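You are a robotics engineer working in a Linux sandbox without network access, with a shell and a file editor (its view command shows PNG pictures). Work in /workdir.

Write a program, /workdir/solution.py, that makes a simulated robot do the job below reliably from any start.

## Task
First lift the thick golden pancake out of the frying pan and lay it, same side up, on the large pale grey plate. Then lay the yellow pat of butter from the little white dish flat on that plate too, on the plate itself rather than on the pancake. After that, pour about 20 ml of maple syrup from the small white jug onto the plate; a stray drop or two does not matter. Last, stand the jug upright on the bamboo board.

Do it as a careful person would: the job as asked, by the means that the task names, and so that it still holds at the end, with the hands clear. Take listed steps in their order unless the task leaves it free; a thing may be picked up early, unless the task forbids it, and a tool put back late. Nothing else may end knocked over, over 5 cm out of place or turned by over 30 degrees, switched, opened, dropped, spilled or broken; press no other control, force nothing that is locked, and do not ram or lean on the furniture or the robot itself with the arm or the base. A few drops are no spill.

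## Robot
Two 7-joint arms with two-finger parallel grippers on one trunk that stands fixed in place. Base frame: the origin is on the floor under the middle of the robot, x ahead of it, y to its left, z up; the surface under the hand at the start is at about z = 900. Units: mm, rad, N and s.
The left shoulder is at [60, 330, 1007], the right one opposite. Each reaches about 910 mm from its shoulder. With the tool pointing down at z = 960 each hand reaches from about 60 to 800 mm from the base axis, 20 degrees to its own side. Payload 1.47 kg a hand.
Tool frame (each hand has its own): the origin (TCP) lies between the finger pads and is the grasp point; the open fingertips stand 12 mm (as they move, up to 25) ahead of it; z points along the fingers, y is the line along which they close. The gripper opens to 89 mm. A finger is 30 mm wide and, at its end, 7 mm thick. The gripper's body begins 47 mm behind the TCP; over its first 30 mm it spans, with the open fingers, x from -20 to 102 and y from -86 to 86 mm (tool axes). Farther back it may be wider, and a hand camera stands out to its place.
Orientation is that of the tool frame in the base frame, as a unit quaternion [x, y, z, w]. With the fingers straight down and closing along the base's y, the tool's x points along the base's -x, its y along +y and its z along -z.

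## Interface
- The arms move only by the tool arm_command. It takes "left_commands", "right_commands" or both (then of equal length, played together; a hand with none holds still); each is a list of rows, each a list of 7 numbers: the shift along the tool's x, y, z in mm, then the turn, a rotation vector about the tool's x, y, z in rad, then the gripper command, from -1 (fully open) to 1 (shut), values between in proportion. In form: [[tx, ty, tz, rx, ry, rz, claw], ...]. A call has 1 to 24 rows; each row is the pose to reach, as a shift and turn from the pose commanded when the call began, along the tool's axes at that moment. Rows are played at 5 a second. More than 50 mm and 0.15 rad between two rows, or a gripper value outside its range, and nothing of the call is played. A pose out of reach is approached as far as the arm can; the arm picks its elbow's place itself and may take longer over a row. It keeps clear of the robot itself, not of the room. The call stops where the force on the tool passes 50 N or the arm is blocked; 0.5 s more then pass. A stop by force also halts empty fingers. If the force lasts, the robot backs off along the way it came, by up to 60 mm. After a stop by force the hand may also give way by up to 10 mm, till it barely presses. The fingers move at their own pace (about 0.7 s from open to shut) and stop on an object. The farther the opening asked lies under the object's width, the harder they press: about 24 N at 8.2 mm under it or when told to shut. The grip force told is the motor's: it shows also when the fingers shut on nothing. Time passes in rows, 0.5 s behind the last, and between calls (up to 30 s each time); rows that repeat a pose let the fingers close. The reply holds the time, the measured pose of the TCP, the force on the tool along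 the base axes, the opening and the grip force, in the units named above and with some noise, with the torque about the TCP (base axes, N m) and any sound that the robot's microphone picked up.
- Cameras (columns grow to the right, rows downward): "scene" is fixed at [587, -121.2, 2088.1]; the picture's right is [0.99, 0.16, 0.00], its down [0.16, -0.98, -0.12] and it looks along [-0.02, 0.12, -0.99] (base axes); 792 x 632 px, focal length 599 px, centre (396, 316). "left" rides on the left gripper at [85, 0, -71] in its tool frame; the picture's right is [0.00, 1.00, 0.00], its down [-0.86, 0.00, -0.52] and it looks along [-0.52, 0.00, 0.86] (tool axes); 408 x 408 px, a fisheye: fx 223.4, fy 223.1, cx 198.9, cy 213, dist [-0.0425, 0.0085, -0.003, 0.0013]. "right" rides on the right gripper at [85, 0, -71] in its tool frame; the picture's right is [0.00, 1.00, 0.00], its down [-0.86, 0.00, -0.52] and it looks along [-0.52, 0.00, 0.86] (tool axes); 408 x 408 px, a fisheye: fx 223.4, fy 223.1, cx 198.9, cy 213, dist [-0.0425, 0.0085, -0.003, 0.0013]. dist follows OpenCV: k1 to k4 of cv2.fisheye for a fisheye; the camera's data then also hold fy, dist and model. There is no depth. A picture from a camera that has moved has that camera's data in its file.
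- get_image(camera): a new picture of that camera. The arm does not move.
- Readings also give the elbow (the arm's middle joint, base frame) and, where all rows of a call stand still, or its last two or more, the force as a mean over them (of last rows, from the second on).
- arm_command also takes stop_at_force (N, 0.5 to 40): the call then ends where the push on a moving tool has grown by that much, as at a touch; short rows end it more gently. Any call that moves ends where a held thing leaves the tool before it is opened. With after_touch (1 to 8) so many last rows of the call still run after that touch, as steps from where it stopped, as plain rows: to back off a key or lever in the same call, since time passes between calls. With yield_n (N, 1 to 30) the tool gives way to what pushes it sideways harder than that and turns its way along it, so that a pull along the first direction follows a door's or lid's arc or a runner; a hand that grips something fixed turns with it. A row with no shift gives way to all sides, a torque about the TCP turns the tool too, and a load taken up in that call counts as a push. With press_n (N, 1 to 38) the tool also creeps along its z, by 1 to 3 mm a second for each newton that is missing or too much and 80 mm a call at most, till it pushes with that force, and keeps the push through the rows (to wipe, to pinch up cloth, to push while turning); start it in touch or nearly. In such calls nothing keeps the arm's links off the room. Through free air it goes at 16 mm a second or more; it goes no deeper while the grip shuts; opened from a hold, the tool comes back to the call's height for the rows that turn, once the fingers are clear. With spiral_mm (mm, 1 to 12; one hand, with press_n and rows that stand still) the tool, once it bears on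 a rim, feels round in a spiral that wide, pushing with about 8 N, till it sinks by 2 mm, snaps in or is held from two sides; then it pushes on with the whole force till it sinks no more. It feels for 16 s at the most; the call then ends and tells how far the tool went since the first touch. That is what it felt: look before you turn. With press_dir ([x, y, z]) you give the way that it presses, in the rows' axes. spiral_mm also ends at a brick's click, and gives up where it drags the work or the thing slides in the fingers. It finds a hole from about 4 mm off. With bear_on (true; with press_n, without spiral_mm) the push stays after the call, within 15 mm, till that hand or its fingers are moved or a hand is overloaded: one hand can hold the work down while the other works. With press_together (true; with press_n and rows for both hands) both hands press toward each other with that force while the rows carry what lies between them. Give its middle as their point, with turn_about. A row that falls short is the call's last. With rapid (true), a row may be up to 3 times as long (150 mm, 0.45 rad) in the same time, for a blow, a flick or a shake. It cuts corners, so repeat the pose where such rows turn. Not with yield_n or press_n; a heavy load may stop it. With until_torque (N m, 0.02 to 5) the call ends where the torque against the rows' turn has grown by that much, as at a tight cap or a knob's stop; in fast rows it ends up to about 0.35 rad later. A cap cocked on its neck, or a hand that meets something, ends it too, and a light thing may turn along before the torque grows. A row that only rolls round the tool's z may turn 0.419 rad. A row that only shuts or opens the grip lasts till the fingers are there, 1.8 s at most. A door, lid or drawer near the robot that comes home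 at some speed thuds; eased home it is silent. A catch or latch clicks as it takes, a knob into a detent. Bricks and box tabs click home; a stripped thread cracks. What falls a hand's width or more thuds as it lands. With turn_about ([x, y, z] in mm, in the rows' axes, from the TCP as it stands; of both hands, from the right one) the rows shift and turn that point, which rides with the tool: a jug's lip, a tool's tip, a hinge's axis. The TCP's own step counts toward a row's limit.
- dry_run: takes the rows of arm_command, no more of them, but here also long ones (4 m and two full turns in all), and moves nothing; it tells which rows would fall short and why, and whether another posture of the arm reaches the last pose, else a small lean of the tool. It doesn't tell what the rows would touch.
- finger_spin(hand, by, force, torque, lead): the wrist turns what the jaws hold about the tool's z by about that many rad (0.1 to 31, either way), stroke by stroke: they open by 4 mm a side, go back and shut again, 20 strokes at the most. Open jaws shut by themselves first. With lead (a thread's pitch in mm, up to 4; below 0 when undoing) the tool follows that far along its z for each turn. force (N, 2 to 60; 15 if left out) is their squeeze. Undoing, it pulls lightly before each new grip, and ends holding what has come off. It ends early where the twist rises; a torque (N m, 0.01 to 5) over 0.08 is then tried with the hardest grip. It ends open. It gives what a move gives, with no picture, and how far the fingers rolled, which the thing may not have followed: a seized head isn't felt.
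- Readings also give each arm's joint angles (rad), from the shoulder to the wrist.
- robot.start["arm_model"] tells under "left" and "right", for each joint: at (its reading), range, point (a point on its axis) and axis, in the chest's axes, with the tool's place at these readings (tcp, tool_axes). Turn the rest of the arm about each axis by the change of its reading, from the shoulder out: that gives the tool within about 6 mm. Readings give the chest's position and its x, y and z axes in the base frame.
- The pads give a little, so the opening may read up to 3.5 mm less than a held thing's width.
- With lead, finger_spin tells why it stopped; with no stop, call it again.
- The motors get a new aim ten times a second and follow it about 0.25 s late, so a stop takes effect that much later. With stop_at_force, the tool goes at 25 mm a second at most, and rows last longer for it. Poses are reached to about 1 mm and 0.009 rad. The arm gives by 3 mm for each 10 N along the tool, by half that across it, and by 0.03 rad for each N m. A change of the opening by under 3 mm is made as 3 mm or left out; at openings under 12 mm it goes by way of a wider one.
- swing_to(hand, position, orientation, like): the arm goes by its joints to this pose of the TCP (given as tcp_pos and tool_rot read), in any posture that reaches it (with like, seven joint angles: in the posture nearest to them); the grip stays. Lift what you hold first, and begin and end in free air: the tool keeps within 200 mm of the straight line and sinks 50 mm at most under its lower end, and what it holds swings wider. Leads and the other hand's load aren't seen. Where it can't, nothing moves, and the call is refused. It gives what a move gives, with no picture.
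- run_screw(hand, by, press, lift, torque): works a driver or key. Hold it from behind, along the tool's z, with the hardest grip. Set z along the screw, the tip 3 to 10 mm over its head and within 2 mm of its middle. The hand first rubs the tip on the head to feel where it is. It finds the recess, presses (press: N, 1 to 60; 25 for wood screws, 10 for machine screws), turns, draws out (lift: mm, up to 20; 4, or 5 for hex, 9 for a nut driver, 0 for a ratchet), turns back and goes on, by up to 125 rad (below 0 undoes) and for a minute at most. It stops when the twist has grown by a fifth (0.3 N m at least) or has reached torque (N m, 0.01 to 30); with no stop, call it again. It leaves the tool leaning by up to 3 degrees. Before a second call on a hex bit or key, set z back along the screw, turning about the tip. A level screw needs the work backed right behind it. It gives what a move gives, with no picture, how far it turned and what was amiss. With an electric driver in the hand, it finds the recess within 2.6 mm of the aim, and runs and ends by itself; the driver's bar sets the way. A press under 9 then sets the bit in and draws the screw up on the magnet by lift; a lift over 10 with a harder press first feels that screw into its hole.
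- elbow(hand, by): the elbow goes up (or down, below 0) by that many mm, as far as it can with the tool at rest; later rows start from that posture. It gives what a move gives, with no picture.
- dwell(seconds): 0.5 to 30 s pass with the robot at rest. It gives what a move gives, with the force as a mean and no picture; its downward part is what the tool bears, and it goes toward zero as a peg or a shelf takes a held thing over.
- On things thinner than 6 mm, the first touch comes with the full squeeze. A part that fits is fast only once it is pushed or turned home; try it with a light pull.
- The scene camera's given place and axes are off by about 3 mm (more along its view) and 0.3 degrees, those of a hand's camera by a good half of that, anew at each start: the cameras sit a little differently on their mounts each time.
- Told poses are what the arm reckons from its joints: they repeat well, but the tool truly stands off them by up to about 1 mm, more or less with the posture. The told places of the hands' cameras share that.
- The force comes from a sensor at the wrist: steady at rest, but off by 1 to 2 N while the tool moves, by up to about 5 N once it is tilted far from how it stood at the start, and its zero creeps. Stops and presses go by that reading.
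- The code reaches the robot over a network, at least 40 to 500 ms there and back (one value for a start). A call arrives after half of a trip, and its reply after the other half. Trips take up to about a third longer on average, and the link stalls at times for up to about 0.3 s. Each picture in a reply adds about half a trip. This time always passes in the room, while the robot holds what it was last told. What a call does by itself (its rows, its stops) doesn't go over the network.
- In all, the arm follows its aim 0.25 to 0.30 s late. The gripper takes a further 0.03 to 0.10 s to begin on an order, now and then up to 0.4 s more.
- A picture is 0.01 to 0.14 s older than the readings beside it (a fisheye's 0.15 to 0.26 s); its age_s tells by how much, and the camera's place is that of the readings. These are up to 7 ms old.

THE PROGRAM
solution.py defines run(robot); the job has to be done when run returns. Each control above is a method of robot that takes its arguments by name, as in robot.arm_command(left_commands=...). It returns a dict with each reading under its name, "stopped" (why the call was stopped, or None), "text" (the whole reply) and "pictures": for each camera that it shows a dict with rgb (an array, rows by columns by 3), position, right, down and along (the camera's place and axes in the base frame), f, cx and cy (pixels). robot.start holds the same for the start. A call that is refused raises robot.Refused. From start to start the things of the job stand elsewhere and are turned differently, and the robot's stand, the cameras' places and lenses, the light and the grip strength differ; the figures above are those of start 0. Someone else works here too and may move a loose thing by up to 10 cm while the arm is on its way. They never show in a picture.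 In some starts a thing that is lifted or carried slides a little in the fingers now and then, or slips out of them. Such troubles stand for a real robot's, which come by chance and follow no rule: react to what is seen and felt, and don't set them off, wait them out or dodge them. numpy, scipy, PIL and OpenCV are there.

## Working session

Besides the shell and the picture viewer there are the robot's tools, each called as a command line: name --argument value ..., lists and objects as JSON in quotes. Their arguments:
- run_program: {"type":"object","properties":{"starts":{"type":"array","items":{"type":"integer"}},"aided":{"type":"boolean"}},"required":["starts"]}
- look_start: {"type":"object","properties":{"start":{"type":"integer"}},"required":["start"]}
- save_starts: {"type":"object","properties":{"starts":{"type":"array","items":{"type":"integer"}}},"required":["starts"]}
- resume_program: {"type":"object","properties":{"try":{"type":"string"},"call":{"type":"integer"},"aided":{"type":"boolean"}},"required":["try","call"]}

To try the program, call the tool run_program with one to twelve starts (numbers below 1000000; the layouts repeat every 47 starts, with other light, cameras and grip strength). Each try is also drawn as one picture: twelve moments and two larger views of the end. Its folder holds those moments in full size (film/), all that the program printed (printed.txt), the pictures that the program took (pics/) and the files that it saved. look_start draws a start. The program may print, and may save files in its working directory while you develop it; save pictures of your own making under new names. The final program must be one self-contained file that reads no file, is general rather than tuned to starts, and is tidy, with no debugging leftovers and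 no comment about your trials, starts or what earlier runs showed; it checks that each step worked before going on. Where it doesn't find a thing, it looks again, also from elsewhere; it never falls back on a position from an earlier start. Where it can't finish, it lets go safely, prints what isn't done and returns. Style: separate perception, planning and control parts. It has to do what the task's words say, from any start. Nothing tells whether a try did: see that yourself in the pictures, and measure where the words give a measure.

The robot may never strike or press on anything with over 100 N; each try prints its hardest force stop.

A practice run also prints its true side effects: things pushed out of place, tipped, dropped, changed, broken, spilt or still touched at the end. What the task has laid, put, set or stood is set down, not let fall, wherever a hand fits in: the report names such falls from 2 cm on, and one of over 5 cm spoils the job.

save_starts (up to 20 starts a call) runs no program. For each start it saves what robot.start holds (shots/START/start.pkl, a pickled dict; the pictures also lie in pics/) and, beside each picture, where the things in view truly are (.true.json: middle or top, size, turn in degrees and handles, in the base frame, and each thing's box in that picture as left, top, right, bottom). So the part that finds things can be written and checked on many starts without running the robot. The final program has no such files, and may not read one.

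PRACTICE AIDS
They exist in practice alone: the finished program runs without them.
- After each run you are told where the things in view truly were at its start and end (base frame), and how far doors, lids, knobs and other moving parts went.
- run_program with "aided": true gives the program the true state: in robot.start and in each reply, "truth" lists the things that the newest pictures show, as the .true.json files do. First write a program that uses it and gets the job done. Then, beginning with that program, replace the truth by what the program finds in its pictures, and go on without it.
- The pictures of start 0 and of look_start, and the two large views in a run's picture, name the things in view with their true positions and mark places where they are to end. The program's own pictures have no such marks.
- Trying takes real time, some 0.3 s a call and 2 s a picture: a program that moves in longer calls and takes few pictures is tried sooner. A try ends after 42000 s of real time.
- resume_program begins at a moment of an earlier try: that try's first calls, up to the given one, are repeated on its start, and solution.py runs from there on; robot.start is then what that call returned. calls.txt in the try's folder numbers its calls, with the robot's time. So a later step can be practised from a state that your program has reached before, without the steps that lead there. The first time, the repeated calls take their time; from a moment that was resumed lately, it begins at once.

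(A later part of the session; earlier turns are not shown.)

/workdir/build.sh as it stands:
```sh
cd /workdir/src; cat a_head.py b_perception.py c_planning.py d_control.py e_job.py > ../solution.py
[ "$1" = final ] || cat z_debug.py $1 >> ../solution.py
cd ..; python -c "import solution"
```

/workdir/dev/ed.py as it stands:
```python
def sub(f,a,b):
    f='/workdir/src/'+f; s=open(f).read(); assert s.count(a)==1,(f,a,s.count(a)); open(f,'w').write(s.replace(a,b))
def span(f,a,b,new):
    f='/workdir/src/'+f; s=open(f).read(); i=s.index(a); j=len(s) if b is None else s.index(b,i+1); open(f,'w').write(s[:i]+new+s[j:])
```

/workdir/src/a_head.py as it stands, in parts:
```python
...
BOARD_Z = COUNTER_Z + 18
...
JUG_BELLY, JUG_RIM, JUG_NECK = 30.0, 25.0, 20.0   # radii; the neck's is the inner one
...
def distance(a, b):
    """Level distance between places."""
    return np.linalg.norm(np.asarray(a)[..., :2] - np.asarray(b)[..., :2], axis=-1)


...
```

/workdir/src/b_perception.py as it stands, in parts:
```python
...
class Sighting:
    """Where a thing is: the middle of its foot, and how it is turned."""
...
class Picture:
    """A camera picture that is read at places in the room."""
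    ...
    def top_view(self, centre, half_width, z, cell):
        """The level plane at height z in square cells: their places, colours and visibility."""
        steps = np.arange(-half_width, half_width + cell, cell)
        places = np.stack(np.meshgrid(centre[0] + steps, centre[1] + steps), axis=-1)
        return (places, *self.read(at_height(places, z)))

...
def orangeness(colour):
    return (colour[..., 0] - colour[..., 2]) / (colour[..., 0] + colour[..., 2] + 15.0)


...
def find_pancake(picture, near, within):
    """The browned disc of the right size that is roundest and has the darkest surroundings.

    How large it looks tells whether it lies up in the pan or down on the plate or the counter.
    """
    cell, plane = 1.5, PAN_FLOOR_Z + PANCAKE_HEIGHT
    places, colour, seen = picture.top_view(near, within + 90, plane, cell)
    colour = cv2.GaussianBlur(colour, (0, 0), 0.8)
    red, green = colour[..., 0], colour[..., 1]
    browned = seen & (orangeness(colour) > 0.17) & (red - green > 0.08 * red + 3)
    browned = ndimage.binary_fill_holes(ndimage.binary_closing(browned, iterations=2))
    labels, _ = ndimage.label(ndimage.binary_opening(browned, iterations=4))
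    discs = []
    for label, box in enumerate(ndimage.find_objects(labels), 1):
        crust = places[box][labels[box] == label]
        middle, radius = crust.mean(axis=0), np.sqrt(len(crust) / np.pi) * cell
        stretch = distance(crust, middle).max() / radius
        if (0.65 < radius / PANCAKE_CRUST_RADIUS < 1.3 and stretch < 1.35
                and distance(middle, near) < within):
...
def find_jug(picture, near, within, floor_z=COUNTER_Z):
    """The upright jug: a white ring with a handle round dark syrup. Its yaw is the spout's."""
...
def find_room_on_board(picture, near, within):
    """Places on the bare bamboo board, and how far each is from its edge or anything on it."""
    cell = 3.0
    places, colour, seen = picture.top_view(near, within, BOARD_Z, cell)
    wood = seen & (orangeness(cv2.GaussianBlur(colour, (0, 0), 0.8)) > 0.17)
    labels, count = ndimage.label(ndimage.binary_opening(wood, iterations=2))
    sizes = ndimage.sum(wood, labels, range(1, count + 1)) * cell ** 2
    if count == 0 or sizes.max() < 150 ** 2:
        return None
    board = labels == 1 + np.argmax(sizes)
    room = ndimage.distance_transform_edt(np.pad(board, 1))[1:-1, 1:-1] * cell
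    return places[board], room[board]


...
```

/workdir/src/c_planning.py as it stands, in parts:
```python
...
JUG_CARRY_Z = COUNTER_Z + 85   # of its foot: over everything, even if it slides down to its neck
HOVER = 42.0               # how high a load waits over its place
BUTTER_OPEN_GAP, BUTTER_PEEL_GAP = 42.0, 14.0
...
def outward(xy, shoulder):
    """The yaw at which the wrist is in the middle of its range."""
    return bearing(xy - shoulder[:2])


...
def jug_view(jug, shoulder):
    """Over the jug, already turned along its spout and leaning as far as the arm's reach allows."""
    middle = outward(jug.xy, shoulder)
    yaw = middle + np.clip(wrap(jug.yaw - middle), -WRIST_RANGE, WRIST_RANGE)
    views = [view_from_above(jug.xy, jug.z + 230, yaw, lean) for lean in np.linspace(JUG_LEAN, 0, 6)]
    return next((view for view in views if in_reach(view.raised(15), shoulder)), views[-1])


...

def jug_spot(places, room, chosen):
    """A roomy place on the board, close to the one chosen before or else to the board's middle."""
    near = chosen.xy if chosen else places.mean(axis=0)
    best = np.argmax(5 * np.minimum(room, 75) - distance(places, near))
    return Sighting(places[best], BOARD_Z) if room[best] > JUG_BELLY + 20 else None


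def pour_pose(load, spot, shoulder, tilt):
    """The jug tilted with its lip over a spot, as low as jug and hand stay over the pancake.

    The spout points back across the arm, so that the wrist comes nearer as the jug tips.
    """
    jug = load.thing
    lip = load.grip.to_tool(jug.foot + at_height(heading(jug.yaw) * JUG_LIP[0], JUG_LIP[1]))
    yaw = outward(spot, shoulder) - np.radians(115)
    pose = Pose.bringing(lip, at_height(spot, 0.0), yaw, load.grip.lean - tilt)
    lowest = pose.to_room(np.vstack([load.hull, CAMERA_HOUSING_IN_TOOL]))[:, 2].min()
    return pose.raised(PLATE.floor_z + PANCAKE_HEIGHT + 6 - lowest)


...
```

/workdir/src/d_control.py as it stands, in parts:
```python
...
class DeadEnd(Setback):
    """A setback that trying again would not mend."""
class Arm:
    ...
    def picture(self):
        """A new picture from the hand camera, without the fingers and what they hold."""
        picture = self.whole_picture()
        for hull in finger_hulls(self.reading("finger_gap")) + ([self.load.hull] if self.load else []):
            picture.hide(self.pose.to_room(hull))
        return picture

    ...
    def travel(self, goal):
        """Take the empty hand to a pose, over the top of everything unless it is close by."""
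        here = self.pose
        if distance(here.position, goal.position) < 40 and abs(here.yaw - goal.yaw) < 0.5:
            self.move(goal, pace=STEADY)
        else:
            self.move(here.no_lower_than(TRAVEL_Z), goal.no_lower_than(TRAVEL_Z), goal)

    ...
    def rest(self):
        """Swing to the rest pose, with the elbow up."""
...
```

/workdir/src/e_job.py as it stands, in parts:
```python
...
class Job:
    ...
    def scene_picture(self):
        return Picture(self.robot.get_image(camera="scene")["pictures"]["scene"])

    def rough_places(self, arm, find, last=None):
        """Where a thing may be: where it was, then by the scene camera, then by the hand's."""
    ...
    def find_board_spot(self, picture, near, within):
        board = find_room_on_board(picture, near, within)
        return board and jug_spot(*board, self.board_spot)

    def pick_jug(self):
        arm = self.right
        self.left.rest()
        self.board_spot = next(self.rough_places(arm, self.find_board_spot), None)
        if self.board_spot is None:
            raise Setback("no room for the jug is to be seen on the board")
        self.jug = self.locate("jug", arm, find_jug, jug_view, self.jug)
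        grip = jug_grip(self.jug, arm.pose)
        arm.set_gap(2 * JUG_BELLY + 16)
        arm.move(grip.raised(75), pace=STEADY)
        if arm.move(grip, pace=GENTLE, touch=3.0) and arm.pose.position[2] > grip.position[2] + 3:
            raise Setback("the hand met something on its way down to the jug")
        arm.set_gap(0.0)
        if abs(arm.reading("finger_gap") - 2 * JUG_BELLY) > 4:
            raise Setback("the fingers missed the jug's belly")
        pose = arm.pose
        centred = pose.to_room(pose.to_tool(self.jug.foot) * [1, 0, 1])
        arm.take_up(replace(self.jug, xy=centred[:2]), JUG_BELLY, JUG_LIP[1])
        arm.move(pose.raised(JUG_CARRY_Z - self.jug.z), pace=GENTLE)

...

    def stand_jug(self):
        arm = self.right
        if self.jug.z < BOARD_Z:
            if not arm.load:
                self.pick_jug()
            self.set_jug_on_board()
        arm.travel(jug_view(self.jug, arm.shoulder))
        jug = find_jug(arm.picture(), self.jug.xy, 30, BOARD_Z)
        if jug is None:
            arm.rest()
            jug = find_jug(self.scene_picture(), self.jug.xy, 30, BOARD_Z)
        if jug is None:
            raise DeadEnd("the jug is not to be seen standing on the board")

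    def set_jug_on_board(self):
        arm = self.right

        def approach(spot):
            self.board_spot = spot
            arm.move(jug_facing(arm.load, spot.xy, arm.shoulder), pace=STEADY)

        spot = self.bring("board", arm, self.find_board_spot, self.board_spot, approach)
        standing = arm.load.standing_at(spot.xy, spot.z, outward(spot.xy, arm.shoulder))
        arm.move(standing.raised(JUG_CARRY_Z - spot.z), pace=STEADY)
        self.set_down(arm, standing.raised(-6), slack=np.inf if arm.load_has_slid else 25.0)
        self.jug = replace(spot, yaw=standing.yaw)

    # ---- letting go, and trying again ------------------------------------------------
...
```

run_program --starts '[35,36,37,38,39,40,41,42,43,44,45,46]'

```text
start 35: the program ran to its end; ended at 208 s after 120 calls; force stops 0; side effects: none; picture: runs/046_start35/film.png
truly, at the start (base frame, mm): golden pancake middle [799.0, 309.0, 960.0]; serving plate middle [410.0, 88.0, 912.0], turned -87.0 degrees; butter pat middle [420.0, 300.0, 914.0]; syrup jug middle [376.0, -160.0, 940.0], turned 17.0 degrees; bamboo board top [712.0, -210.0, 918.0], turned -90.0 degrees; butter dish middle [420.0, 300.0, 910.0], turned -90.0 degrees; oven temperature dial middle [287.0, 265.0, 806.0], turned to 0.0 degrees (shut 0.0, open 260.0); front right knob middle [627.0, 315.0, 916.0], turned to 0.0 degrees (shut 0.0, open 160.0); top kitchen unit drawer middle [547.0, -142.0, 778.0], slid to 0.0 (shut 0.0, open 475.0); bamboo board middle [712.0, -210.0, 909.0], turned -90.0 degrees; back right knob middle [627.0, 395.0, 916.0], turned to 0.0 degrees (shut 0.0, open 160.0)
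truly, at the end (base frame, mm): golden pancake middle [453.0, 104.0, 922.0]; serving plate middle [410.0, 88.0, 912.0], turned -87.0 degrees; butter pat middle [369.0, 129.0, 912.0]; syrup jug middle [684.0, -180.0, 958.0], turned -165.0 degrees; bamboo board top [712.0, -210.0, 918.0], turned -90.0 degrees; butter dish middle [420.0, 300.0, 910.0], turned -90.0 degrees; back left knob middle [627.0, 475.0, 916.0], turned to 0.0 degrees (shut 0.0, open 160.0); front left knob middle [627.0, 555.0, 916.0], turned to 0.0 degrees (shut 0.0, open 160.0); small dark pancake middle [642.0, -578.0, 929.0]; back right knob middle [627.0, 395.0, 916.0], turned to 0.0 degrees (shut 0.0, open 160.0)
truly, parts that move: oven temperature dial turns from 0 (shut) to 260 (open) degrees: 0 at the start, 0 to 0 on the way, 0 at the end; front right knob turns from 0 (shut) to 160 (open) degrees: 0 at the start, 0 to 0 on the way, 0 at the end; top kitchen unit drawer slides from 0 (shut) to 475 (open) mm: 0 at the start, 0 to 0 on the way, 0 at the end; back right knob turns from 0 (shut) to 160 (open) degrees: 0 at the start, 0 to 0 on the way, 0 at the end; oven mode dial turns from 0 (shut) to 270 (open) degrees: 0 at the start, 0 to 0 on the way, 0 at the end; back left knob turns from 0 (shut) to 160 (open) degrees: 0 at the start, 0 to 0 on the way, 0 at the end; front left knob turns from 0 (shut) to 160 (open) degrees: 0 at the start, 0 to 0 on the way, 0 at the end
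Poured about 20 ml of syrup.
All done.

start 36: the simulator could not run this start; take another

start 37: the program ran to its end; ended at 196 s after 109 calls; force stops 0; side effects: none; picture: runs/046_start37/film.png
truly, at the start (base frame, mm): golden pancake middle [749.0, 359.0, 960.0]; serving plate middle [390.0, 150.0, 912.0], turned -90.0 degrees; butter pat middle [370.0, 350.0, 914.0]; syrup jug middle [361.0, -248.0, 940.0], turned -179.0 degrees; bamboo board top [662.0, -160.0, 918.0], turned -90.0 degrees; butter dish middle [370.0, 350.0, 910.0], turned -90.0 degrees; front right knob middle [577.0, 365.0, 916.0], turned to 0.0 degrees (shut 0.0, open 160.0); oven temperature dial middle [237.0, 315.0, 806.0], turned to 0.0 degrees (shut 0.0, open 260.0); top kitchen unit drawer middle [497.0, -92.0, 778.0], slid to 0.0 (shut 0.0, open 475.0); back right knob middle [577.0, 445.0, 916.0], turned to 0.0 degrees (shut 0.0, open 160.0)
truly, at the end (base frame, mm): golden pancake middle [433.0, 167.0, 922.0]; serving plate middle [390.0, 150.0, 912.0], turned -90.0 degrees; butter pat middle [347.0, 191.0, 912.0]; syrup jug middle [634.0, -130.0, 958.0], turned -172.0 degrees; bamboo board top [662.0, -160.0, 918.0], turned -90.0 degrees; butter dish middle [370.0, 350.0, 910.0], turned -90.0 degrees; back left knob middle [577.0, 525.0, 916.0], turned to 0.0 degrees (shut 0.0, open 160.0); small dark pancake middle [592.0, -528.0, 929.0]; back right knob middle [577.0, 445.0, 916.0], turned to 0.0 degrees (shut 0.0, open 160.0); front left knob middle [577.0, 605.0, 916.0], turned to 0.0 degrees (shut 0.0, open 160.0); front right knob middle [577.0, 365.0, 916.0], turned to 0.0 degrees (shut 0.0, open 160.0)
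truly, parts that move: front right knob turns from 0 (shut) to 160 (open) degrees: 0 at the start, 0 to 0 on the way, 0 at the end; oven temperature dial turns from 0 (shut) to 260 (open) degrees: 0 at the start, 0 to 0 on the way, 0 at the end; top kitchen unit drawer slides from 0 (shut) to 475 (open) mm: 0 at the start, 0 to 0 on the way, 0 at the end; back right knob turns from 0 (shut) to 160 (open) degrees: 0 at the start, 0 to 0 on the way, 0 at the end; back left knob turns from 0 (shut) to 160 (open) degrees: 0 at the start, 0 to 0 on the way, 0 at the end; front left knob turns from 0 (shut) to 160 (open) degrees: 0 at the start, 0 to 0 on the way, 0 at the end; oven mode dial turns from 0 (shut) to 270 (open) degrees: 0 at the start, 0 to 0 on the way, 0 at the end; second kitchen unit drawer slides from 0 (shut) to 475 (open) mm: 0 at the start, 0 to 0 on the way, 0 at the end
Poured about 20 ml of syrup.
All done.

start 38: the program ran to its end; ended at 175 s after 115 calls; force stops 0; side effects: none; picture: runs/046_start38/film.png
truly, at the start (base frame, mm): golden pancake middle [749.0, 359.0, 960.0]; serving plate middle [359.0, 109.0, 912.0], turned -6.0 degrees; butter pat middle [370.0, 350.0, 914.0]; syrup jug middle [368.0, -318.0, 940.0], turned -69.0 degrees; bamboo board top [662.0, -160.0, 918.0], turned -90.0 degrees; butter dish middle [370.0, 350.0, 910.0], turned -90.0 degrees; bamboo board middle [662.0, -160.0, 909.0], turned -90.0 degrees; front right knob middle [577.0, 365.0, 916.0], turned to 0.0 degrees (shut 0.0, open 160.0); fork middle [650.0, -202.0, 929.0], turned -2.0 degrees
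truly, at the end (base frame, mm): golden pancake middle [402.0, 125.0, 922.0]; serving plate middle [359.0, 109.0, 912.0], turned -6.0 degrees; butter pat middle [318.0, 149.0, 912.0]; syrup jug middle [645.0, -128.0, 958.0], turned -158.0 degrees; bamboo board top [662.0, -160.0, 918.0], turned -90.0 degrees; butter dish middle [370.0, 350.0, 910.0], turned -90.0 degrees; back left knob middle [577.0, 525.0, 916.0], turned to 0.0 degrees (shut 0.0, open 160.0); small dark pancake middle [592.0, -528.0, 929.0]; back right knob middle [577.0, 445.0, 916.0], turned to 0.0 degrees (shut 0.0, open 160.0); front left knob middle [577.0, 605.0, 916.0], turned to 0.0 degrees (shut 0.0, open 160.0); front right knob middle [577.0, 365.0, 916.0], turned to 0.0 degrees (shut 0.0, open 160.0)
truly, parts that move: front right knob turns from 0 (shut) to 160 (open) degrees: 0 at the start, 0 to 0 on the way, 0 at the end; back left knob turns from 0 (shut) to 160 (open) degrees: 0 at the start, 0 to 0 on the way, 0 at the end; back right knob turns from 0 (shut) to 160 (open) degrees: 0 at the start, 0 to 0 on the way, 0 at the end; front left knob turns from 0 (shut) to 160 (open) degrees: 0 at the start, 0 to 0 on the way, 0 at the end; oven mode dial turns from 0 (shut) to 270 (open) degrees: 0 at the start, 0 to 0 on the way, 0 at the end; oven temperature dial turns from 0 (shut) to 260 (open) degrees: 0 at the start, 0 to 0 on the way, 0 at the end; top kitchen unit drawer slides from 0 (shut) to 475 (open) mm: 0 at the start, 0 to 0 on the way, 0 at the end
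Poured about 20 ml of syrup.
All done.

start 39: the program ran to its end; ended at 212 s after 119 calls; force stops 0; side effects: none; picture: runs/046_start39/film.png
truly, at the start (base frame, mm): golden pancake middle [749.0, 359.0, 960.0]; serving plate middle [390.0, 150.0, 912.0], turned -90.0 degrees; butter pat middle [370.0, 350.0, 914.0]; syrup jug middle [428.0, -276.0, 940.0], turned 23.0 degrees; bamboo board top [662.0, -160.0, 918.0], turned -90.0 degrees; butter dish middle [370.0, 350.0, 910.0], turned -90.0 degrees; front right knob middle [577.0, 365.0, 916.0], turned to 0.0 degrees (shut 0.0, open 160.0); oven temperature dial middle [237.0, 315.0, 806.0], turned to 0.0 degrees (shut 0.0, open 260.0)
truly, at the end (base frame, mm): golden pancake middle [434.0, 167.0, 922.0]; serving plate middle [390.0, 150.0, 912.0], turned -90.0 degrees; butter pat middle [348.0, 192.0, 912.0]; syrup jug middle [638.0, -133.0, 958.0], turned -158.0 degrees; bamboo board top [662.0, -160.0, 918.0], turned -90.0 degrees; butter dish middle [370.0, 350.0, 910.0], turned -90.0 degrees; back left knob middle [577.0, 525.0, 916.0], turned to 0.0 degrees (shut 0.0, open 160.0); small dark pancake middle [592.0, -528.0, 929.0]; back right knob middle [577.0, 445.0, 916.0], turned to 0.0 degrees (shut 0.0, open 160.0); front left knob middle [577.0, 605.0, 916.0], turned to 0.0 degrees (shut 0.0, open 160.0); front right knob middle [577.0, 365.0, 916.0], turned to 0.0 degrees (shut 0.0, open 160.0)
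truly, parts that move: front right knob turns from 0 (shut) to 160 (open) degrees: 0 at the start, 0 to 0 on the way, 0 at the end; oven temperature dial turns from 0 (shut) to 260 (open) degrees: 0 at the start, 0 to 0 on the way, 0 at the end; back left knob turns from 0 (shut) to 160 (open) degrees: 0 at the start, 0 to 0 on the way, 0 at the end; back right knob turns from 0 (shut) to 160 (open) degrees: 0 at the start, 0 to 0 on the way, 0 at the end; front left knob turns from 0 (shut) to 160 (open) degrees: 0 at the start, 0 to 0 on the way, 0 at the end; oven mode dial turns from 0 (shut) to 270 (open) degrees: 0 at the start, 0 to 0 on the way, 0 at the end; top kitchen unit drawer slides from 0 (shut) to 475 (open) mm: 0 at the start, 0 to 0 on the way, 0 at the end; second kitchen unit drawer slides from 0 (shut) to 475 (open) mm: 0 at the start, 0 to 0 on the way, 0 at the end
Poured about 20 ml of syrup.
All done.

start 40: the program ran to its end; ended at 211 s after 115 calls; force stops 0; side effects: none; picture: runs/046_start40/film.png
truly, at the start (base frame, mm): golden pancake middle [749.0, 409.0, 960.0]; serving plate middle [390.0, 200.0, 912.0], turned -90.0 degrees; butter pat middle [370.0, 400.0, 914.0]; syrup jug middle [364.0, -13.0, 940.0], turned -52.0 degrees; bamboo board top [662.0, -110.0, 918.0], turned -90.0 degrees; butter dish middle [370.0, 400.0, 910.0], turned -90.0 degrees; oven temperature dial middle [237.0, 365.0, 806.0], turned to 0.0 degrees (shut 0.0, open 260.0); top kitchen unit drawer middle [497.0, -42.0, 778.0], slid to 0.0 (shut 0.0, open 475.0); front right knob middle [577.0, 415.0, 916.0], turned to 0.0 degrees (shut 0.0, open 160.0); bamboo board middle [662.0, -110.0, 909.0], turned -90.0 degrees
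truly, at the end (base frame, mm): golden pancake middle [432.0, 216.0, 922.0]; serving plate middle [390.0, 200.0, 912.0], turned -90.0 degrees; butter pat middle [345.0, 238.0, 912.0]; syrup jug middle [664.0, -71.0, 958.0], turned -156.0 degrees; bamboo board top [662.0, -110.0, 918.0], turned -90.0 degrees; butter dish middle [370.0, 400.0, 910.0], turned -90.0 degrees; back right knob middle [577.0, 495.0, 916.0], turned to 0.0 degrees (shut 0.0, open 160.0); small dark pancake middle [592.0, -478.0, 929.0]; back left knob middle [577.0, 575.0, 916.0], turned to 0.0 degrees (shut 0.0, open 160.0); front right knob middle [577.0, 415.0, 916.0], turned to 0.0 degrees (shut 0.0, open 160.0); oven temperature dial middle [237.0, 365.0, 806.0], turned to 0.0 degrees (shut 0.0, open 260.0); front left knob middle [577.0, 655.0, 916.0], turned to 0.0 degrees (shut 0.0, open 160.0)
truly, parts that move: oven temperature dial turns from 0 (shut) to 260 (open) degrees: 0 at the start, 0 to 0 on the way, 0 at the end; top kitchen unit drawer slides from 0 (shut) to 475 (open) mm: 0 at the start, 0 to 0 on the way, 0 at the end; front right knob turns from 0 (shut) to 160 (open) degrees: 0 at the start, 0 to 0 on the way, 0 at the end; back right knob turns from 0 (shut) to 160 (open) degrees: 0 at the start, 0 to 0 on the way, 0 at the end; back left knob turns from 0 (shut) to 160 (open) degrees: 0 at the start, 0 to 0 on the way, 0 at the end; front left knob turns from 0 (shut) to 160 (open) degrees: 0 at the start, 0 to 0 on the way, 0 at the end; oven mode dial turns from 0 (shut) to 270 (open) degrees: 0 at the start, 0 to 0 on the way, 0 at the end; second kitchen unit drawer slides from 0 (shut) to 475 (open) mm: 0 at the start, 0 to 0 on the way, 0 at the end
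Poured about 20 ml of syrup.
All done.

start 41: the program ran to its end; ended at 175 s after 114 calls; force stops 0; side effects: none; picture: runs/046_start41/film.png
truly, at the start (base frame, mm): golden pancake middle [749.0, 409.0, 960.0]; serving plate middle [354.0, 159.0, 912.0], turned 90.0 degrees; butter pat middle [370.0, 400.0, 914.0]; syrup jug middle [365.0, -92.0, 940.0], turned 26.0 degrees; bamboo board top [662.0, -110.0, 918.0], turned -90.0 degrees; butter dish middle [370.0, 400.0, 910.0], turned -90.0 degrees
truly, at the end (base frame, mm): golden pancake middle [399.0, 177.0, 923.0]; serving plate middle [354.0, 159.0, 912.0], turned 90.0 degrees; butter pat middle [308.0, 199.0, 912.0]; syrup jug middle [636.0, -81.0, 958.0], turned -154.0 degrees; bamboo board top [662.0, -110.0, 918.0], turned -90.0 degrees; butter dish middle [370.0, 400.0, 910.0], turned -90.0 degrees; back right knob middle [577.0, 495.0, 916.0], turned to 0.0 degrees (shut 0.0, open 160.0); small dark pancake middle [592.0, -478.0, 929.0]; back left knob middle [577.0, 575.0, 916.0], turned to 0.0 degrees (shut 0.0, open 160.0); front right knob middle [577.0, 415.0, 916.0], turned to 0.0 degrees (shut 0.0, open 160.0); front left knob middle [577.0, 655.0, 916.0], turned to 0.0 degrees (shut 0.0, open 160.0)
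truly, parts that move: back right knob turns from 0 (shut) to 160 (open) degrees: 0 at the start, 0 to 0 on the way, 0 at the end; back left knob turns from 0 (shut) to 160 (open) degrees: 0 at the start, 0 to 0 on the way, 0 at the end; front right knob turns from 0 (shut) to 160 (open) degrees: 0 at the start, 0 to 0 on the way, 0 at the end; oven temperature dial turns from 0 (shut) to 260 (open) degrees: 0 at the start, 0 to 0 on the way, 0 at the end; front left knob turns from 0 (shut) to 160 (open) degrees: 0 at the start, 0 to 0 on the way, 0 at the end; oven mode dial turns from 0 (shut) to 270 (open) degrees: 0 at the start, 0 to 0 on the way, 0 at the end; top kitchen unit drawer slides from 0 (shut) to 475 (open) mm: 0 at the start, 0 to 0 on the way, 0 at the end; second kitchen unit drawer slides from 0 (shut) to 475 (open) mm: 0 at the start, 0 to 0 on the way, 0 at the end
Poured about 20 ml of syrup.
All done.

start 42: the program ran to its end; ended at 312 s after 169 calls; force stops 0; side effects: none; picture: runs/046_start42/film.png
truly, at the start (base frame, mm): golden pancake middle [799.0, 359.0, 960.0]; serving plate middle [440.0, 150.0, 912.0], turned -90.0 degrees; butter pat middle [420.0, 350.0, 914.0]; syrup jug middle [372.0, -37.0, 940.0], turned -30.0 degrees; bamboo board top [712.0, -160.0, 918.0], turned -90.0 degrees; butter dish middle [420.0, 350.0, 910.0], turned -90.0 degrees; oven temperature dial middle [287.0, 315.0, 806.0], turned to 0.0 degrees (shut 0.0, open 260.0)
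truly, at the end (base frame, mm): golden pancake middle [482.0, 169.0, 922.0]; serving plate middle [440.0, 150.0, 912.0], turned -90.0 degrees; butter pat middle [399.0, 187.0, 912.0]; syrup jug middle [775.0, -71.0, 958.0], turned -152.0 degrees; bamboo board top [712.0, -160.0, 918.0], turned -90.0 degrees; butter dish middle [420.0, 350.0, 910.0], turned -90.0 degrees; back left knob middle [627.0, 525.0, 916.0], turned to 0.0 degrees (shut 0.0, open 160.0); oven temperature dial middle [287.0, 315.0, 806.0], turned to 0.0 degrees (shut 0.0, open 260.0); back right knob middle [627.0, 445.0, 916.0], turned to 0.0 degrees (shut 0.0, open 160.0); small dark pancake middle [642.0, -528.0, 929.0]; front left knob middle [627.0, 605.0, 916.0], turned to 0.0 degrees (shut 0.0, open 160.0)
truly, parts that move: oven temperature dial turns from 0 (shut) to 260 (open) degrees: 0 at the start, 0 to 0 on the way, 0 at the end; oven mode dial turns from 0 (shut) to 270 (open) degrees: 0 at the start, 0 to 0 on the way, 0 at the end; back left knob turns from 0 (shut) to 160 (open) degrees: 0 at the start, 0 to 0 on the way, 0 at the end; back right knob turns from 0 (shut) to 160 (open) degrees: 0 at the start, 0 to 0 on the way, 0 at the end; front left knob turns from 0 (shut) to 160 (open) degrees: 0 at the start, 0 to 0 on the way, 0 at the end; front right knob turns from 0 (shut) to 160 (open) degrees: 0 at the start, 0 to 0 on the way, 0 at the end; top kitchen unit drawer slides from 0 (shut) to 475 (open) mm: 0 at the start, 0 to 0 on the way, 0 at the end
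Poured about 21 ml of syrup.
Could not stand the jug on the board at this attempt: the right arm fell short of its pose
Could not stand the jug on the board at this attempt: the hand met something on its way down to the jug
Could not stand the jug on the board at this attempt: the hand met something on its way down to the jug
Could not stand the jug on the board at this attempt: the hand met something on its way down to the jug
Could not stand the jug on the board at this attempt: the right arm fell short of its pose
Not done: stand the jug on the board

start 43: the program ran to its end; ended at 186 s after 119 calls; force stops 0; side effects: none; picture: runs/046_start43/film.png
truly, at the start (base frame, mm): golden pancake middle [749.0, 359.0, 960.0]; serving plate middle [390.0, 150.0, 912.0], turned -90.0 degrees; butter pat middle [370.0, 350.0, 914.0]; syrup jug middle [332.0, -66.0, 940.0], turned 79.0 degrees; bamboo board top [662.0, -160.0, 918.0], turned -90.0 degrees; butter dish middle [370.0, 350.0, 910.0], turned -90.0 degrees; oven temperature dial middle [237.0, 315.0, 806.0], turned to 0.0 degrees (shut 0.0, open 260.0); front right knob middle [577.0, 365.0, 916.0], turned to 0.0 degrees (shut 0.0, open 160.0)
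truly, at the end (base frame, mm): golden pancake middle [433.0, 169.0, 922.0]; serving plate middle [390.0, 150.0, 912.0], turned -90.0 degrees; butter pat middle [346.0, 189.0, 912.0]; syrup jug middle [646.0, -131.0, 958.0], turned -160.0 degrees; bamboo board top [662.0, -160.0, 918.0], turned -90.0 degrees; butter dish middle [370.0, 350.0, 910.0], turned -90.0 degrees; back left knob middle [577.0, 525.0, 916.0], turned to 0.0 degrees (shut 0.0, open 160.0); small dark pancake middle [592.0, -528.0, 929.0]; back right knob middle [577.0, 445.0, 916.0], turned to 0.0 degrees (shut 0.0, open 160.0); front left knob middle [577.0, 605.0, 916.0], turned to 0.0 degrees (shut 0.0, open 160.0); front right knob middle [577.0, 365.0, 916.0], turned to 0.0 degrees (shut 0.0, open 160.0)
truly, parts that move: oven temperature dial turns from 0 (shut) to 260 (open) degrees: 0 at the start, 0 to 0 on the way, 0 at the end; front right knob turns from 0 (shut) to 160 (open) degrees: 0 at the start, 0 to 0 on the way, 0 at the end; back left knob turns from 0 (shut) to 160 (open) degrees: 0 at the start, 0 to 0 on the way, 0 at the end; back right knob turns from 0 (shut) to 160 (open) degrees: 0 at the start, 0 to 0 on the way, 0 at the end; front left knob turns from 0 (shut) to 160 (open) degrees: 0 at the start, 0 to 0 on the way, 0 at the end; oven mode dial turns from 0 (shut) to 270 (open) degrees: 0 at the start, 0 to 0 on the way, 0 at the end; top kitchen unit drawer slides from 0 (shut) to 475 (open) mm: 0 at the start, 0 to 0 on the way, 0 at the end; second kitchen unit drawer slides from 0 (shut) to 475 (open) mm: 0 at the start, 0 to 0 on the way, 0 at the end
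Poured about 20 ml of syrup.
All done.

start 44: the program ran to its end; ended at 208 s after 140 calls; force stops 0; side effects: none; picture: runs/046_start44/film.png
truly, at the start (base frame, mm): golden pancake middle [799.0, 309.0, 960.0]; serving plate middle [418.0, 117.0, 912.0], turned -89.0 degrees; butter pat middle [420.0, 300.0, 914.0]; syrup jug middle [427.0, -185.0, 940.0], turned -13.0 degrees; bamboo board top [712.0, -210.0, 918.0], turned -90.0 degrees; butter dish middle [420.0, 300.0, 910.0], turned -90.0 degrees; oven temperature dial middle [287.0, 265.0, 806.0], turned to 0.0 degrees (shut 0.0, open 260.0); front right knob middle [627.0, 315.0, 916.0], turned to 0.0 degrees (shut 0.0, open 160.0)
truly, at the end (base frame, mm): golden pancake middle [461.0, 132.0, 922.0]; serving plate middle [418.0, 117.0, 912.0], turned -89.0 degrees; butter pat middle [379.0, 157.0, 912.0]; syrup jug middle [695.0, -175.0, 958.0], turned -163.0 degrees; bamboo board top [712.0, -210.0, 918.0], turned -90.0 degrees; butter dish middle [420.0, 300.0, 910.0], turned -90.0 degrees; back left knob middle [627.0, 475.0, 916.0], turned to 0.0 degrees (shut 0.0, open 160.0); front left knob middle [627.0, 555.0, 916.0], turned to 0.0 degrees (shut 0.0, open 160.0); small dark pancake middle [642.0, -578.0, 929.0]; back right knob middle [627.0, 395.0, 916.0], turned to 0.0 degrees (shut 0.0, open 160.0)
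truly, parts that move: oven temperature dial turns from 0 (shut) to 260 (open) degrees: 0 at the start, 0 to 0 on the way, 0 at the end; front right knob turns from 0 (shut) to 160 (open) degrees: 0 at the start, 0 to 0 on the way, 0 at the end; oven mode dial turns from 0 (shut) to 270 (open) degrees: 0 at the start, 0 to 0 on the way, 0 at the end; back left knob turns from 0 (shut) to 160 (open) degrees: 0 at the start, 0 to 0 on the way, 0 at the end; front left knob turns from 0 (shut) to 160 (open) degrees: 0 at the start, 0 to 0 on the way, 0 at the end; back right knob turns from 0 (shut) to 160 (open) degrees: 0 at the start, 0 to 0 on the way, 0 at the end; top kitchen unit drawer slides from 0 (shut) to 475 (open) mm: 0 at the start, 0 to 0 on the way, 0 at the end; second kitchen unit drawer slides from 0 (shut) to 475 (open) mm: 0 at the start, 0 to 0 on the way, 0 at the end
Could not pour the syrup at this attempt: the load slipped
Poured about 20 ml of syrup.
All done.

start 45: the program ran to its end; ended at 173 s after 115 calls; force stops 0; side effects: none; picture: runs/046_start45/film.png
truly, at the start (base frame, mm): golden pancake middle [749.0, 309.0, 960.0]; serving plate middle [365.0, 73.0, 912.0], turned 102.0 degrees; butter pat middle [370.0, 300.0, 914.0]; syrup jug middle [496.0, -290.0, 940.0], turned -61.0 degrees; bamboo board top [662.0, -210.0, 918.0], turned -90.0 degrees; butter dish middle [370.0, 300.0, 910.0], turned -90.0 degrees; front right knob middle [577.0, 315.0, 916.0], turned to 0.0 degrees (shut 0.0, open 160.0); oven temperature dial middle [237.0, 265.0, 806.0], turned to 0.0 degrees (shut 0.0, open 260.0); back right knob middle [577.0, 395.0, 916.0], turned to 0.0 degrees (shut 0.0, open 160.0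); bamboo board middle [662.0, -210.0, 909.0], turned -90.0 degrees; fork middle [650.0, -252.0, 929.0], turned -2.0 degrees
truly, at the end (base frame, mm): golden pancake middle [410.0, 90.0, 923.0]; serving plate middle [365.0, 73.0, 912.0], turned 102.0 degrees; butter pat middle [323.0, 114.0, 912.0]; syrup jug middle [647.0, -174.0, 958.0], turned -167.0 degrees; bamboo board top [662.0, -210.0, 918.0], turned -90.0 degrees; butter dish middle [370.0, 300.0, 910.0], turned -90.0 degrees; back left knob middle [577.0, 475.0, 916.0], turned to 0.0 degrees (shut 0.0, open 160.0); front left knob middle [577.0, 555.0, 916.0], turned to 0.0 degrees (shut 0.0, open 160.0); small dark pancake middle [592.0, -578.0, 929.0]; back right knob middle [577.0, 395.0, 916.0], turned to 0.0 degrees (shut 0.0, open 160.0); front right knob middle [577.0, 315.0, 916.0], turned to 0.0 degrees (shut 0.0, open 160.0)
truly, parts that move: front right knob turns from 0 (shut) to 160 (open) degrees: 0 at the start, 0 to 0 on the way, 0 at the end; oven temperature dial turns from 0 (shut) to 260 (open) degrees: 0 at the start, 0 to 0 on the way, 0 at the end; back right knob turns from 0 (shut) to 160 (open) degrees: 0 at the start, 0 to 0 on the way, 0 at the end; back left knob turns from 0 (shut) to 160 (open) degrees: 0 at the start, 0 to 0 on the way, 0 at the end; front left knob turns from 0 (shut) to 160 (open) degrees: 0 at the start, 0 to 0 on the way, 0 at the end; oven mode dial turns from 0 (shut) to 270 (open) degrees: 0 at the start, 0 to 0 on the way, 0 at the end; top kitchen unit drawer slides from 0 (shut) to 475 (open) mm: 0 at the start, 0 to 0 on the way, 0 at the end
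Poured about 21 ml of syrup.
All done.

start 46: the program ran to its end; ended at 175 s after 110 calls; force stops 0; side effects: none; picture: runs/046_start46/film.png
truly, at the start (base frame, mm): golden pancake middle [749.0, 359.0, 960.0]; serving plate middle [352.0, 36.0, 912.0], turned -96.0 degrees; butter pat middle [370.0, 350.0, 914.0]; syrup jug middle [369.0, -231.0, 940.0], turned 43.0 degrees; bamboo board top [662.0, -160.0, 918.0], turned -90.0 degrees; butter dish middle [370.0, 350.0, 910.0], turned -90.0 degrees; bamboo board middle [662.0, -160.0, 909.0], turned -90.0 degrees; fork middle [650.0, -202.0, 929.0], turned -2.0 degrees; spoon middle [650.0, -245.0, 927.0], turned 1.0 degrees; top kitchen unit drawer middle [497.0, -92.0, 778.0], slid to 0.0 (shut 0.0, open 475.0)
truly, at the end (base frame, mm): golden pancake middle [395.0, 52.0, 922.0]; serving plate middle [352.0, 36.0, 912.0], turned -96.0 degrees; butter pat middle [312.0, 77.0, 912.0]; syrup jug middle [642.0, -129.0, 958.0], turned -160.0 degrees; bamboo board top [662.0, -160.0, 918.0], turned -90.0 degrees; butter dish middle [370.0, 350.0, 910.0], turned -90.0 degrees; back left knob middle [577.0, 525.0, 916.0], turned to 0.0 degrees (shut 0.0, open 160.0); small dark pancake middle [592.0, -528.0, 929.0]; back right knob middle [577.0, 445.0, 916.0], turned to 0.0 degrees (shut 0.0, open 160.0); front left knob middle [577.0, 605.0, 916.0], turned to 0.0 degrees (shut 0.0, open 160.0); front right knob middle [577.0, 365.0, 916.0], turned to 0.0 degrees (shut 0.0, open 160.0); oven mode dial middle [237.0, 655.0, 806.0], turned to 0.0 degrees (shut 0.0, open 270.0); oven temperature dial middle [237.0, 315.0, 806.0], turned to 0.0 degrees (shut 0.0, open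 260.0)
truly, parts that move: top kitchen unit drawer slides from 0 (shut) to 475 (open) mm: 0 at the start, 0 to 0 on the way, 0 at the end; back left knob turns from 0 (shut) to 160 (open) degrees: 0 at the start, 0 to 0 on the way, 0 at the end; back right knob turns from 0 (shut) to 160 (open) degrees: 0 at the start, 0 to 0 on the way, 0 at the end; front left knob turns from 0 (shut) to 160 (open) degrees: 0 at the start, 0 to 0 on the way, 0 at the end; front right knob turns from 0 (shut) to 160 (open) degrees: 0 at the start, 0 to 0 on the way, 0 at the end; oven mode dial turns from 0 (shut) to 270 (open) degrees: 0 at the start, 0 to 0 on the way, 0 at the end; oven temperature dial turns from 0 (shut) to 260 (open) degrees: 0 at the start, 0 to 0 on the way, 0 at the end
Poured about 20 ml of syrup.
All done.
```

View /workdir/runs/046_start42/film.png

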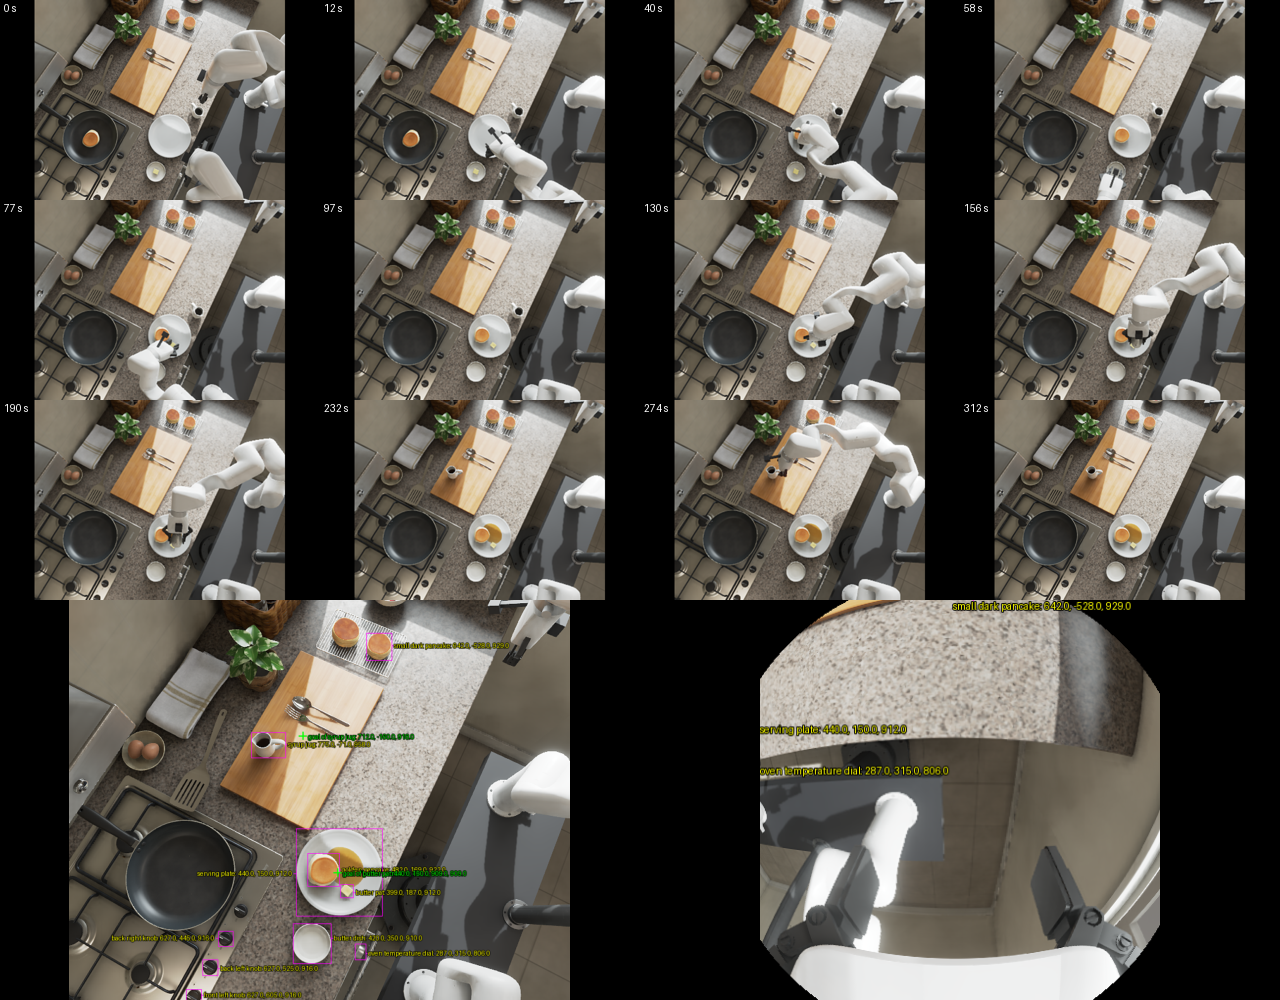

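```bash
cd /workdir/runs/046_start42; sed -n '100,135p' calls.txt | cut -c1-170; ls pics | grep png | tr '\n' ' '
```

```text
100 185.2 s get_image
101 186.6 s arm_command
102 190.5 s dwell
103 190.9 s get_image
104 194.2 s arm_command
105 198.1 s dwell
106 199.4 s arm_command
107 204.3 s arm_command
108 204.7 s get_image
109 206.0 s arm_command
110 206.4 s get_image
111 209.1 s arm_command
112 213.1 s arm_command
113 214.6 s arm_command
114 217.3 s arm_command
115 218.4 s arm_command
116 219.5 s arm_command
117 224.5 s arm_command
118 224.8 s get_image
119 226.4 s arm_command
120 226.8 s get_image
121 228.6 s arm_command
122 231.6 s swing_to
123 232.0 s get_image
124 236.8 s arm_command
125 237.2 s get_image
126 241.1 s arm_command
127 241.5 s get_image
128 244.9 s arm_command
129 245.2 s get_image
130 248.5 s arm_command
131 248.9 s get_image
132 251.6 s arm_command
133 252.0 s get_image
134 253.6 s arm_command
135 254.0 s get_image
000_left.png 000_right.png 000_scene.png 004_scene.png 006_left.png 009_left.png 011_left.png 014_left.png 024_left.png 026_left.png 033_left.png 035_left.png 036_left.png 039_left.png 041_left.png 050_left.png 052_left.png 053_left.png 057_left.png 067_left.png 069_left.png 070_left.png 076_right.png 078_right.png 087_right.png 089_right.png 096_right.png 099_right.png 103_right.png 107_right.png 110_right.png 114_right.png 117_right.png 121_right.png 124_right.png 128_right.png 134_right.png 136_right.png 145_right.png 147_right.png 151_scene.png 153_right.png 155_right.png 158_right.png 160_right.png 162_right.png 164_right.png 166_right.png 175_right.png 177_right.png 186_right.png 189_right.png 
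```

```bash
cd /workdir; cat > dev/tboard.py <<'EOF'
import sys,json,glob,numpy as np,cv2
sys.path.insert(0,'/workdir'); import solution as S
from PIL import Image
def load(f):
    d=json.load(open(f[:-4]+'.json')); d['rgb']=np.array(Image.open(f).convert('RGB')); return S.Picture(d)
if __name__=='__main__':
    rows=[]
    for n in ('004_scene','134_right','136_right'):
        P=load(f'/workdir/runs/046_start42/pics/{n}.png')
        pl,c,seen=P.top_view(np.array([712,-160.]),220,S.BOARD_Z,1.2)
        o=S.orangeness(cv2.GaussianBlur(c,(0,0),2))
        m=np.zeros_like(c); m[o>0.08]=(0,0,160); m[o>0.12]=(0,160,0); m[o>0.17]=255; m[~seen]=60
        rows.append(np.vstack([c,m]).astype(np.uint8))
        b=S.find_room_on_board(P,np.array([712,-160.]),250); print(n,S.jug_spot(*b,None))
    Image.fromarray(np.hstack(rows)).save('/tmp/m.png')
EOF
python dev/tboard.py
```

```text
004_scene Sighting(xy=array([783., -65.]), z=918.0, yaw=0.0)
134_right Sighting(xy=array([759., -38.]), z=918.0, yaw=0.0)
136_right Sighting(xy=array([759., -38.]), z=918.0, yaw=0.0)
```

View /tmp/m.png

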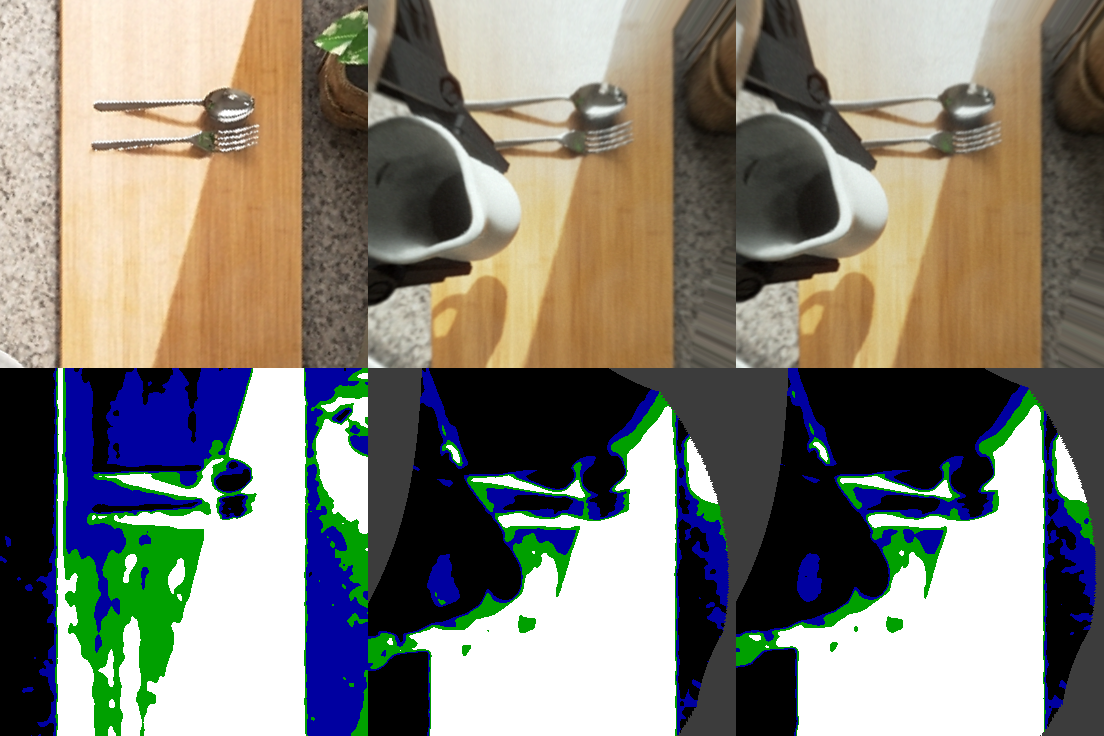

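```bash
cd /workdir; cat > /tmp/e5.py <<'EOF'
import sys; sys.path.insert(0,'/workdir/dev')
from ed import *
sub('b_perception.py','''    wood = seen & (orangeness(cv2.GaussianBlur(colour, (0, 0), 0.8)) > 0.17)
''','''    colour = cv2.GaussianBlur(colour, (0, 0), 0.8)
    least_tint = np.interp(colour[..., 0], (190, 240), (0.17, 0.09))   # glare pales the wood
    wood = seen & (orangeness(colour) > least_tint)
''')
span('c_planning.py','def jug_spot(','def pour_pose','''def jug_spot(places, room, chosen, shoulder):
    """A roomy place in easy reach, close to the one chosen before or else to the board's middle."""
    near = chosen.xy if chosen else places.mean(axis=0)
    stretch = np.maximum(distance(places, shoulder) - JUG_EASY_REACH, 0)
    merit = 5 * np.minimum(room, 75) - 5 * stretch - distance(places, near)
    fits = room > JUG_BELLY + 20
    return Sighting(places[fits][np.argmax(merit[fits])], BOARD_Z) if fits.any() else None


''')
sub('c_planning.py','''HOVER = 42.0 ''','''JUG_EASY_REACH = 710.0     # from the shoulder; the hand can still rise straight off the jug
HOVER = 42.0 ''')
sub('e_job.py','jug_spot(*board, self.board_spot)','jug_spot(*board, self.board_spot, self.right.shoulder)')
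span('e_job.py','    def stand_jug(self):','    def set_jug_on_board','''    def stand_jug(self):
        if not self.right.load:
            if self.jug_is_on_board():
                return
            self.pick_jug()
        self.set_jug_on_board()
        if not self.jug_is_on_board():
            raise DeadEnd("the jug is not to be seen standing on the board")

    def jug_is_on_board(self):
        """Look for the upright jug at its spot, with the empty hand and then from the scene camera."""
        arm, spot = self.right, self.board_spot
        with suppress(Setback):
            arm.travel(jug_view(replace(spot, yaw=outward(spot.xy, arm.shoulder)), arm.shoulder))
        if find_jug(arm.picture(), spot.xy, 30, BOARD_Z):
            return True
        arm.rest()
        return find_jug(self.scene_picture(), spot.xy, 30, BOARD_Z) is not None

''')
sub('e_job.py','''        self.jug = replace(spot, yaw=standing.yaw)
''','')
EOF
python /tmp/e5.py; bash build.sh final; cat > /tmp/t9.py <<'EOF'
import sys,glob,json,numpy as np,re
sys.path.insert(0,'/workdir/dev'); from tboard import *
B={35:(712,-210),37:(662,-160),38:(662,-160),39:(662,-160),40:(662,-110),41:(662,-110),42:(712,-160),43:(662,-160),44:(712,-210),45:(662,-210),46:(662,-160)}
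for f in glob.glob('/workdir/shots/*/pics/*scene.true.json'):
    t=json.load(open(f)); t=t.get('things',t) if isinstance(t,dict) else t
    for x in t:
        if x['name']=='bamboo board': B[int(f.split('/')[3])%47]=(x.get('centre') or x.get('top'))[:2]
fs={}
for d in sorted(glob.glob('/workdir/runs/0*')):
    g=sorted(glob.glob(d+'/pics/00[1-9]_scene.png'))
    if g: fs[int(d.split('start')[1])]=g[0]
n=len(fs)
for f in glob.glob('/workdir/shots/*/pics/*scene.png'): fs.setdefault(int(f.split('/')[3]),f)
sh=np.array([60,-330,1007.]); R=[]
for s,f in sorted(fs.items()):
    c=np.array(B[s%47]); b=S.find_room_on_board(load(f),sh[:2]*[1,.6]+[400,0],520)
    sp=b and S.jug_spot(*b,None,sh)
    if not sp: print(s,f[9:14],'none'); continue
    out=(np.abs(b[0]-c)>[155,235]).any(1); d=sp.xy-c
    R.append([*d,S.distance(sp.xy,sh),len(b[0])*9/1000,b[1][out].max() if out.any() else 0])
    if abs(d[0])>65 or not 20<d[1]<100 or R[-1][4]>40: print(s,f[9:14],np.round(R[-1]))
print(n,len(R)); print(np.round(np.percentile(R,[0,10,50,90,100],axis=0)))
EOF
python /tmp/t9.py
```

```text
20 runs/ [ 25.  35. 646. 175.  40.]
72 runs/ [ -7.  33. 676. 163.  44.]
57 57
[[-27.  26. 603. 114.  15.]
 [-13.  29. 620. 138.  17.]
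 [ -5.  35. 646. 143.  21.]
 [  4.  39. 680. 149.  27.]
 [ 25.  54. 709. 175.  44.]]
```

```bash
cd /workdir; python - <<'EOF'
import sys; sys.path.insert(0,'/workdir/dev')
from ed import *
sub('e_job.py','next(self.rough_places(arm, self.find_board_spot), None)','next(self.rough_places(arm, self.find_board_spot, self.board_spot), None)')
EOF
bash build.sh final; cp solution.py /tmp/sol_047.py; awk 'length>104{print FNR": "length}' solution.py
```

```text
(no output)
```

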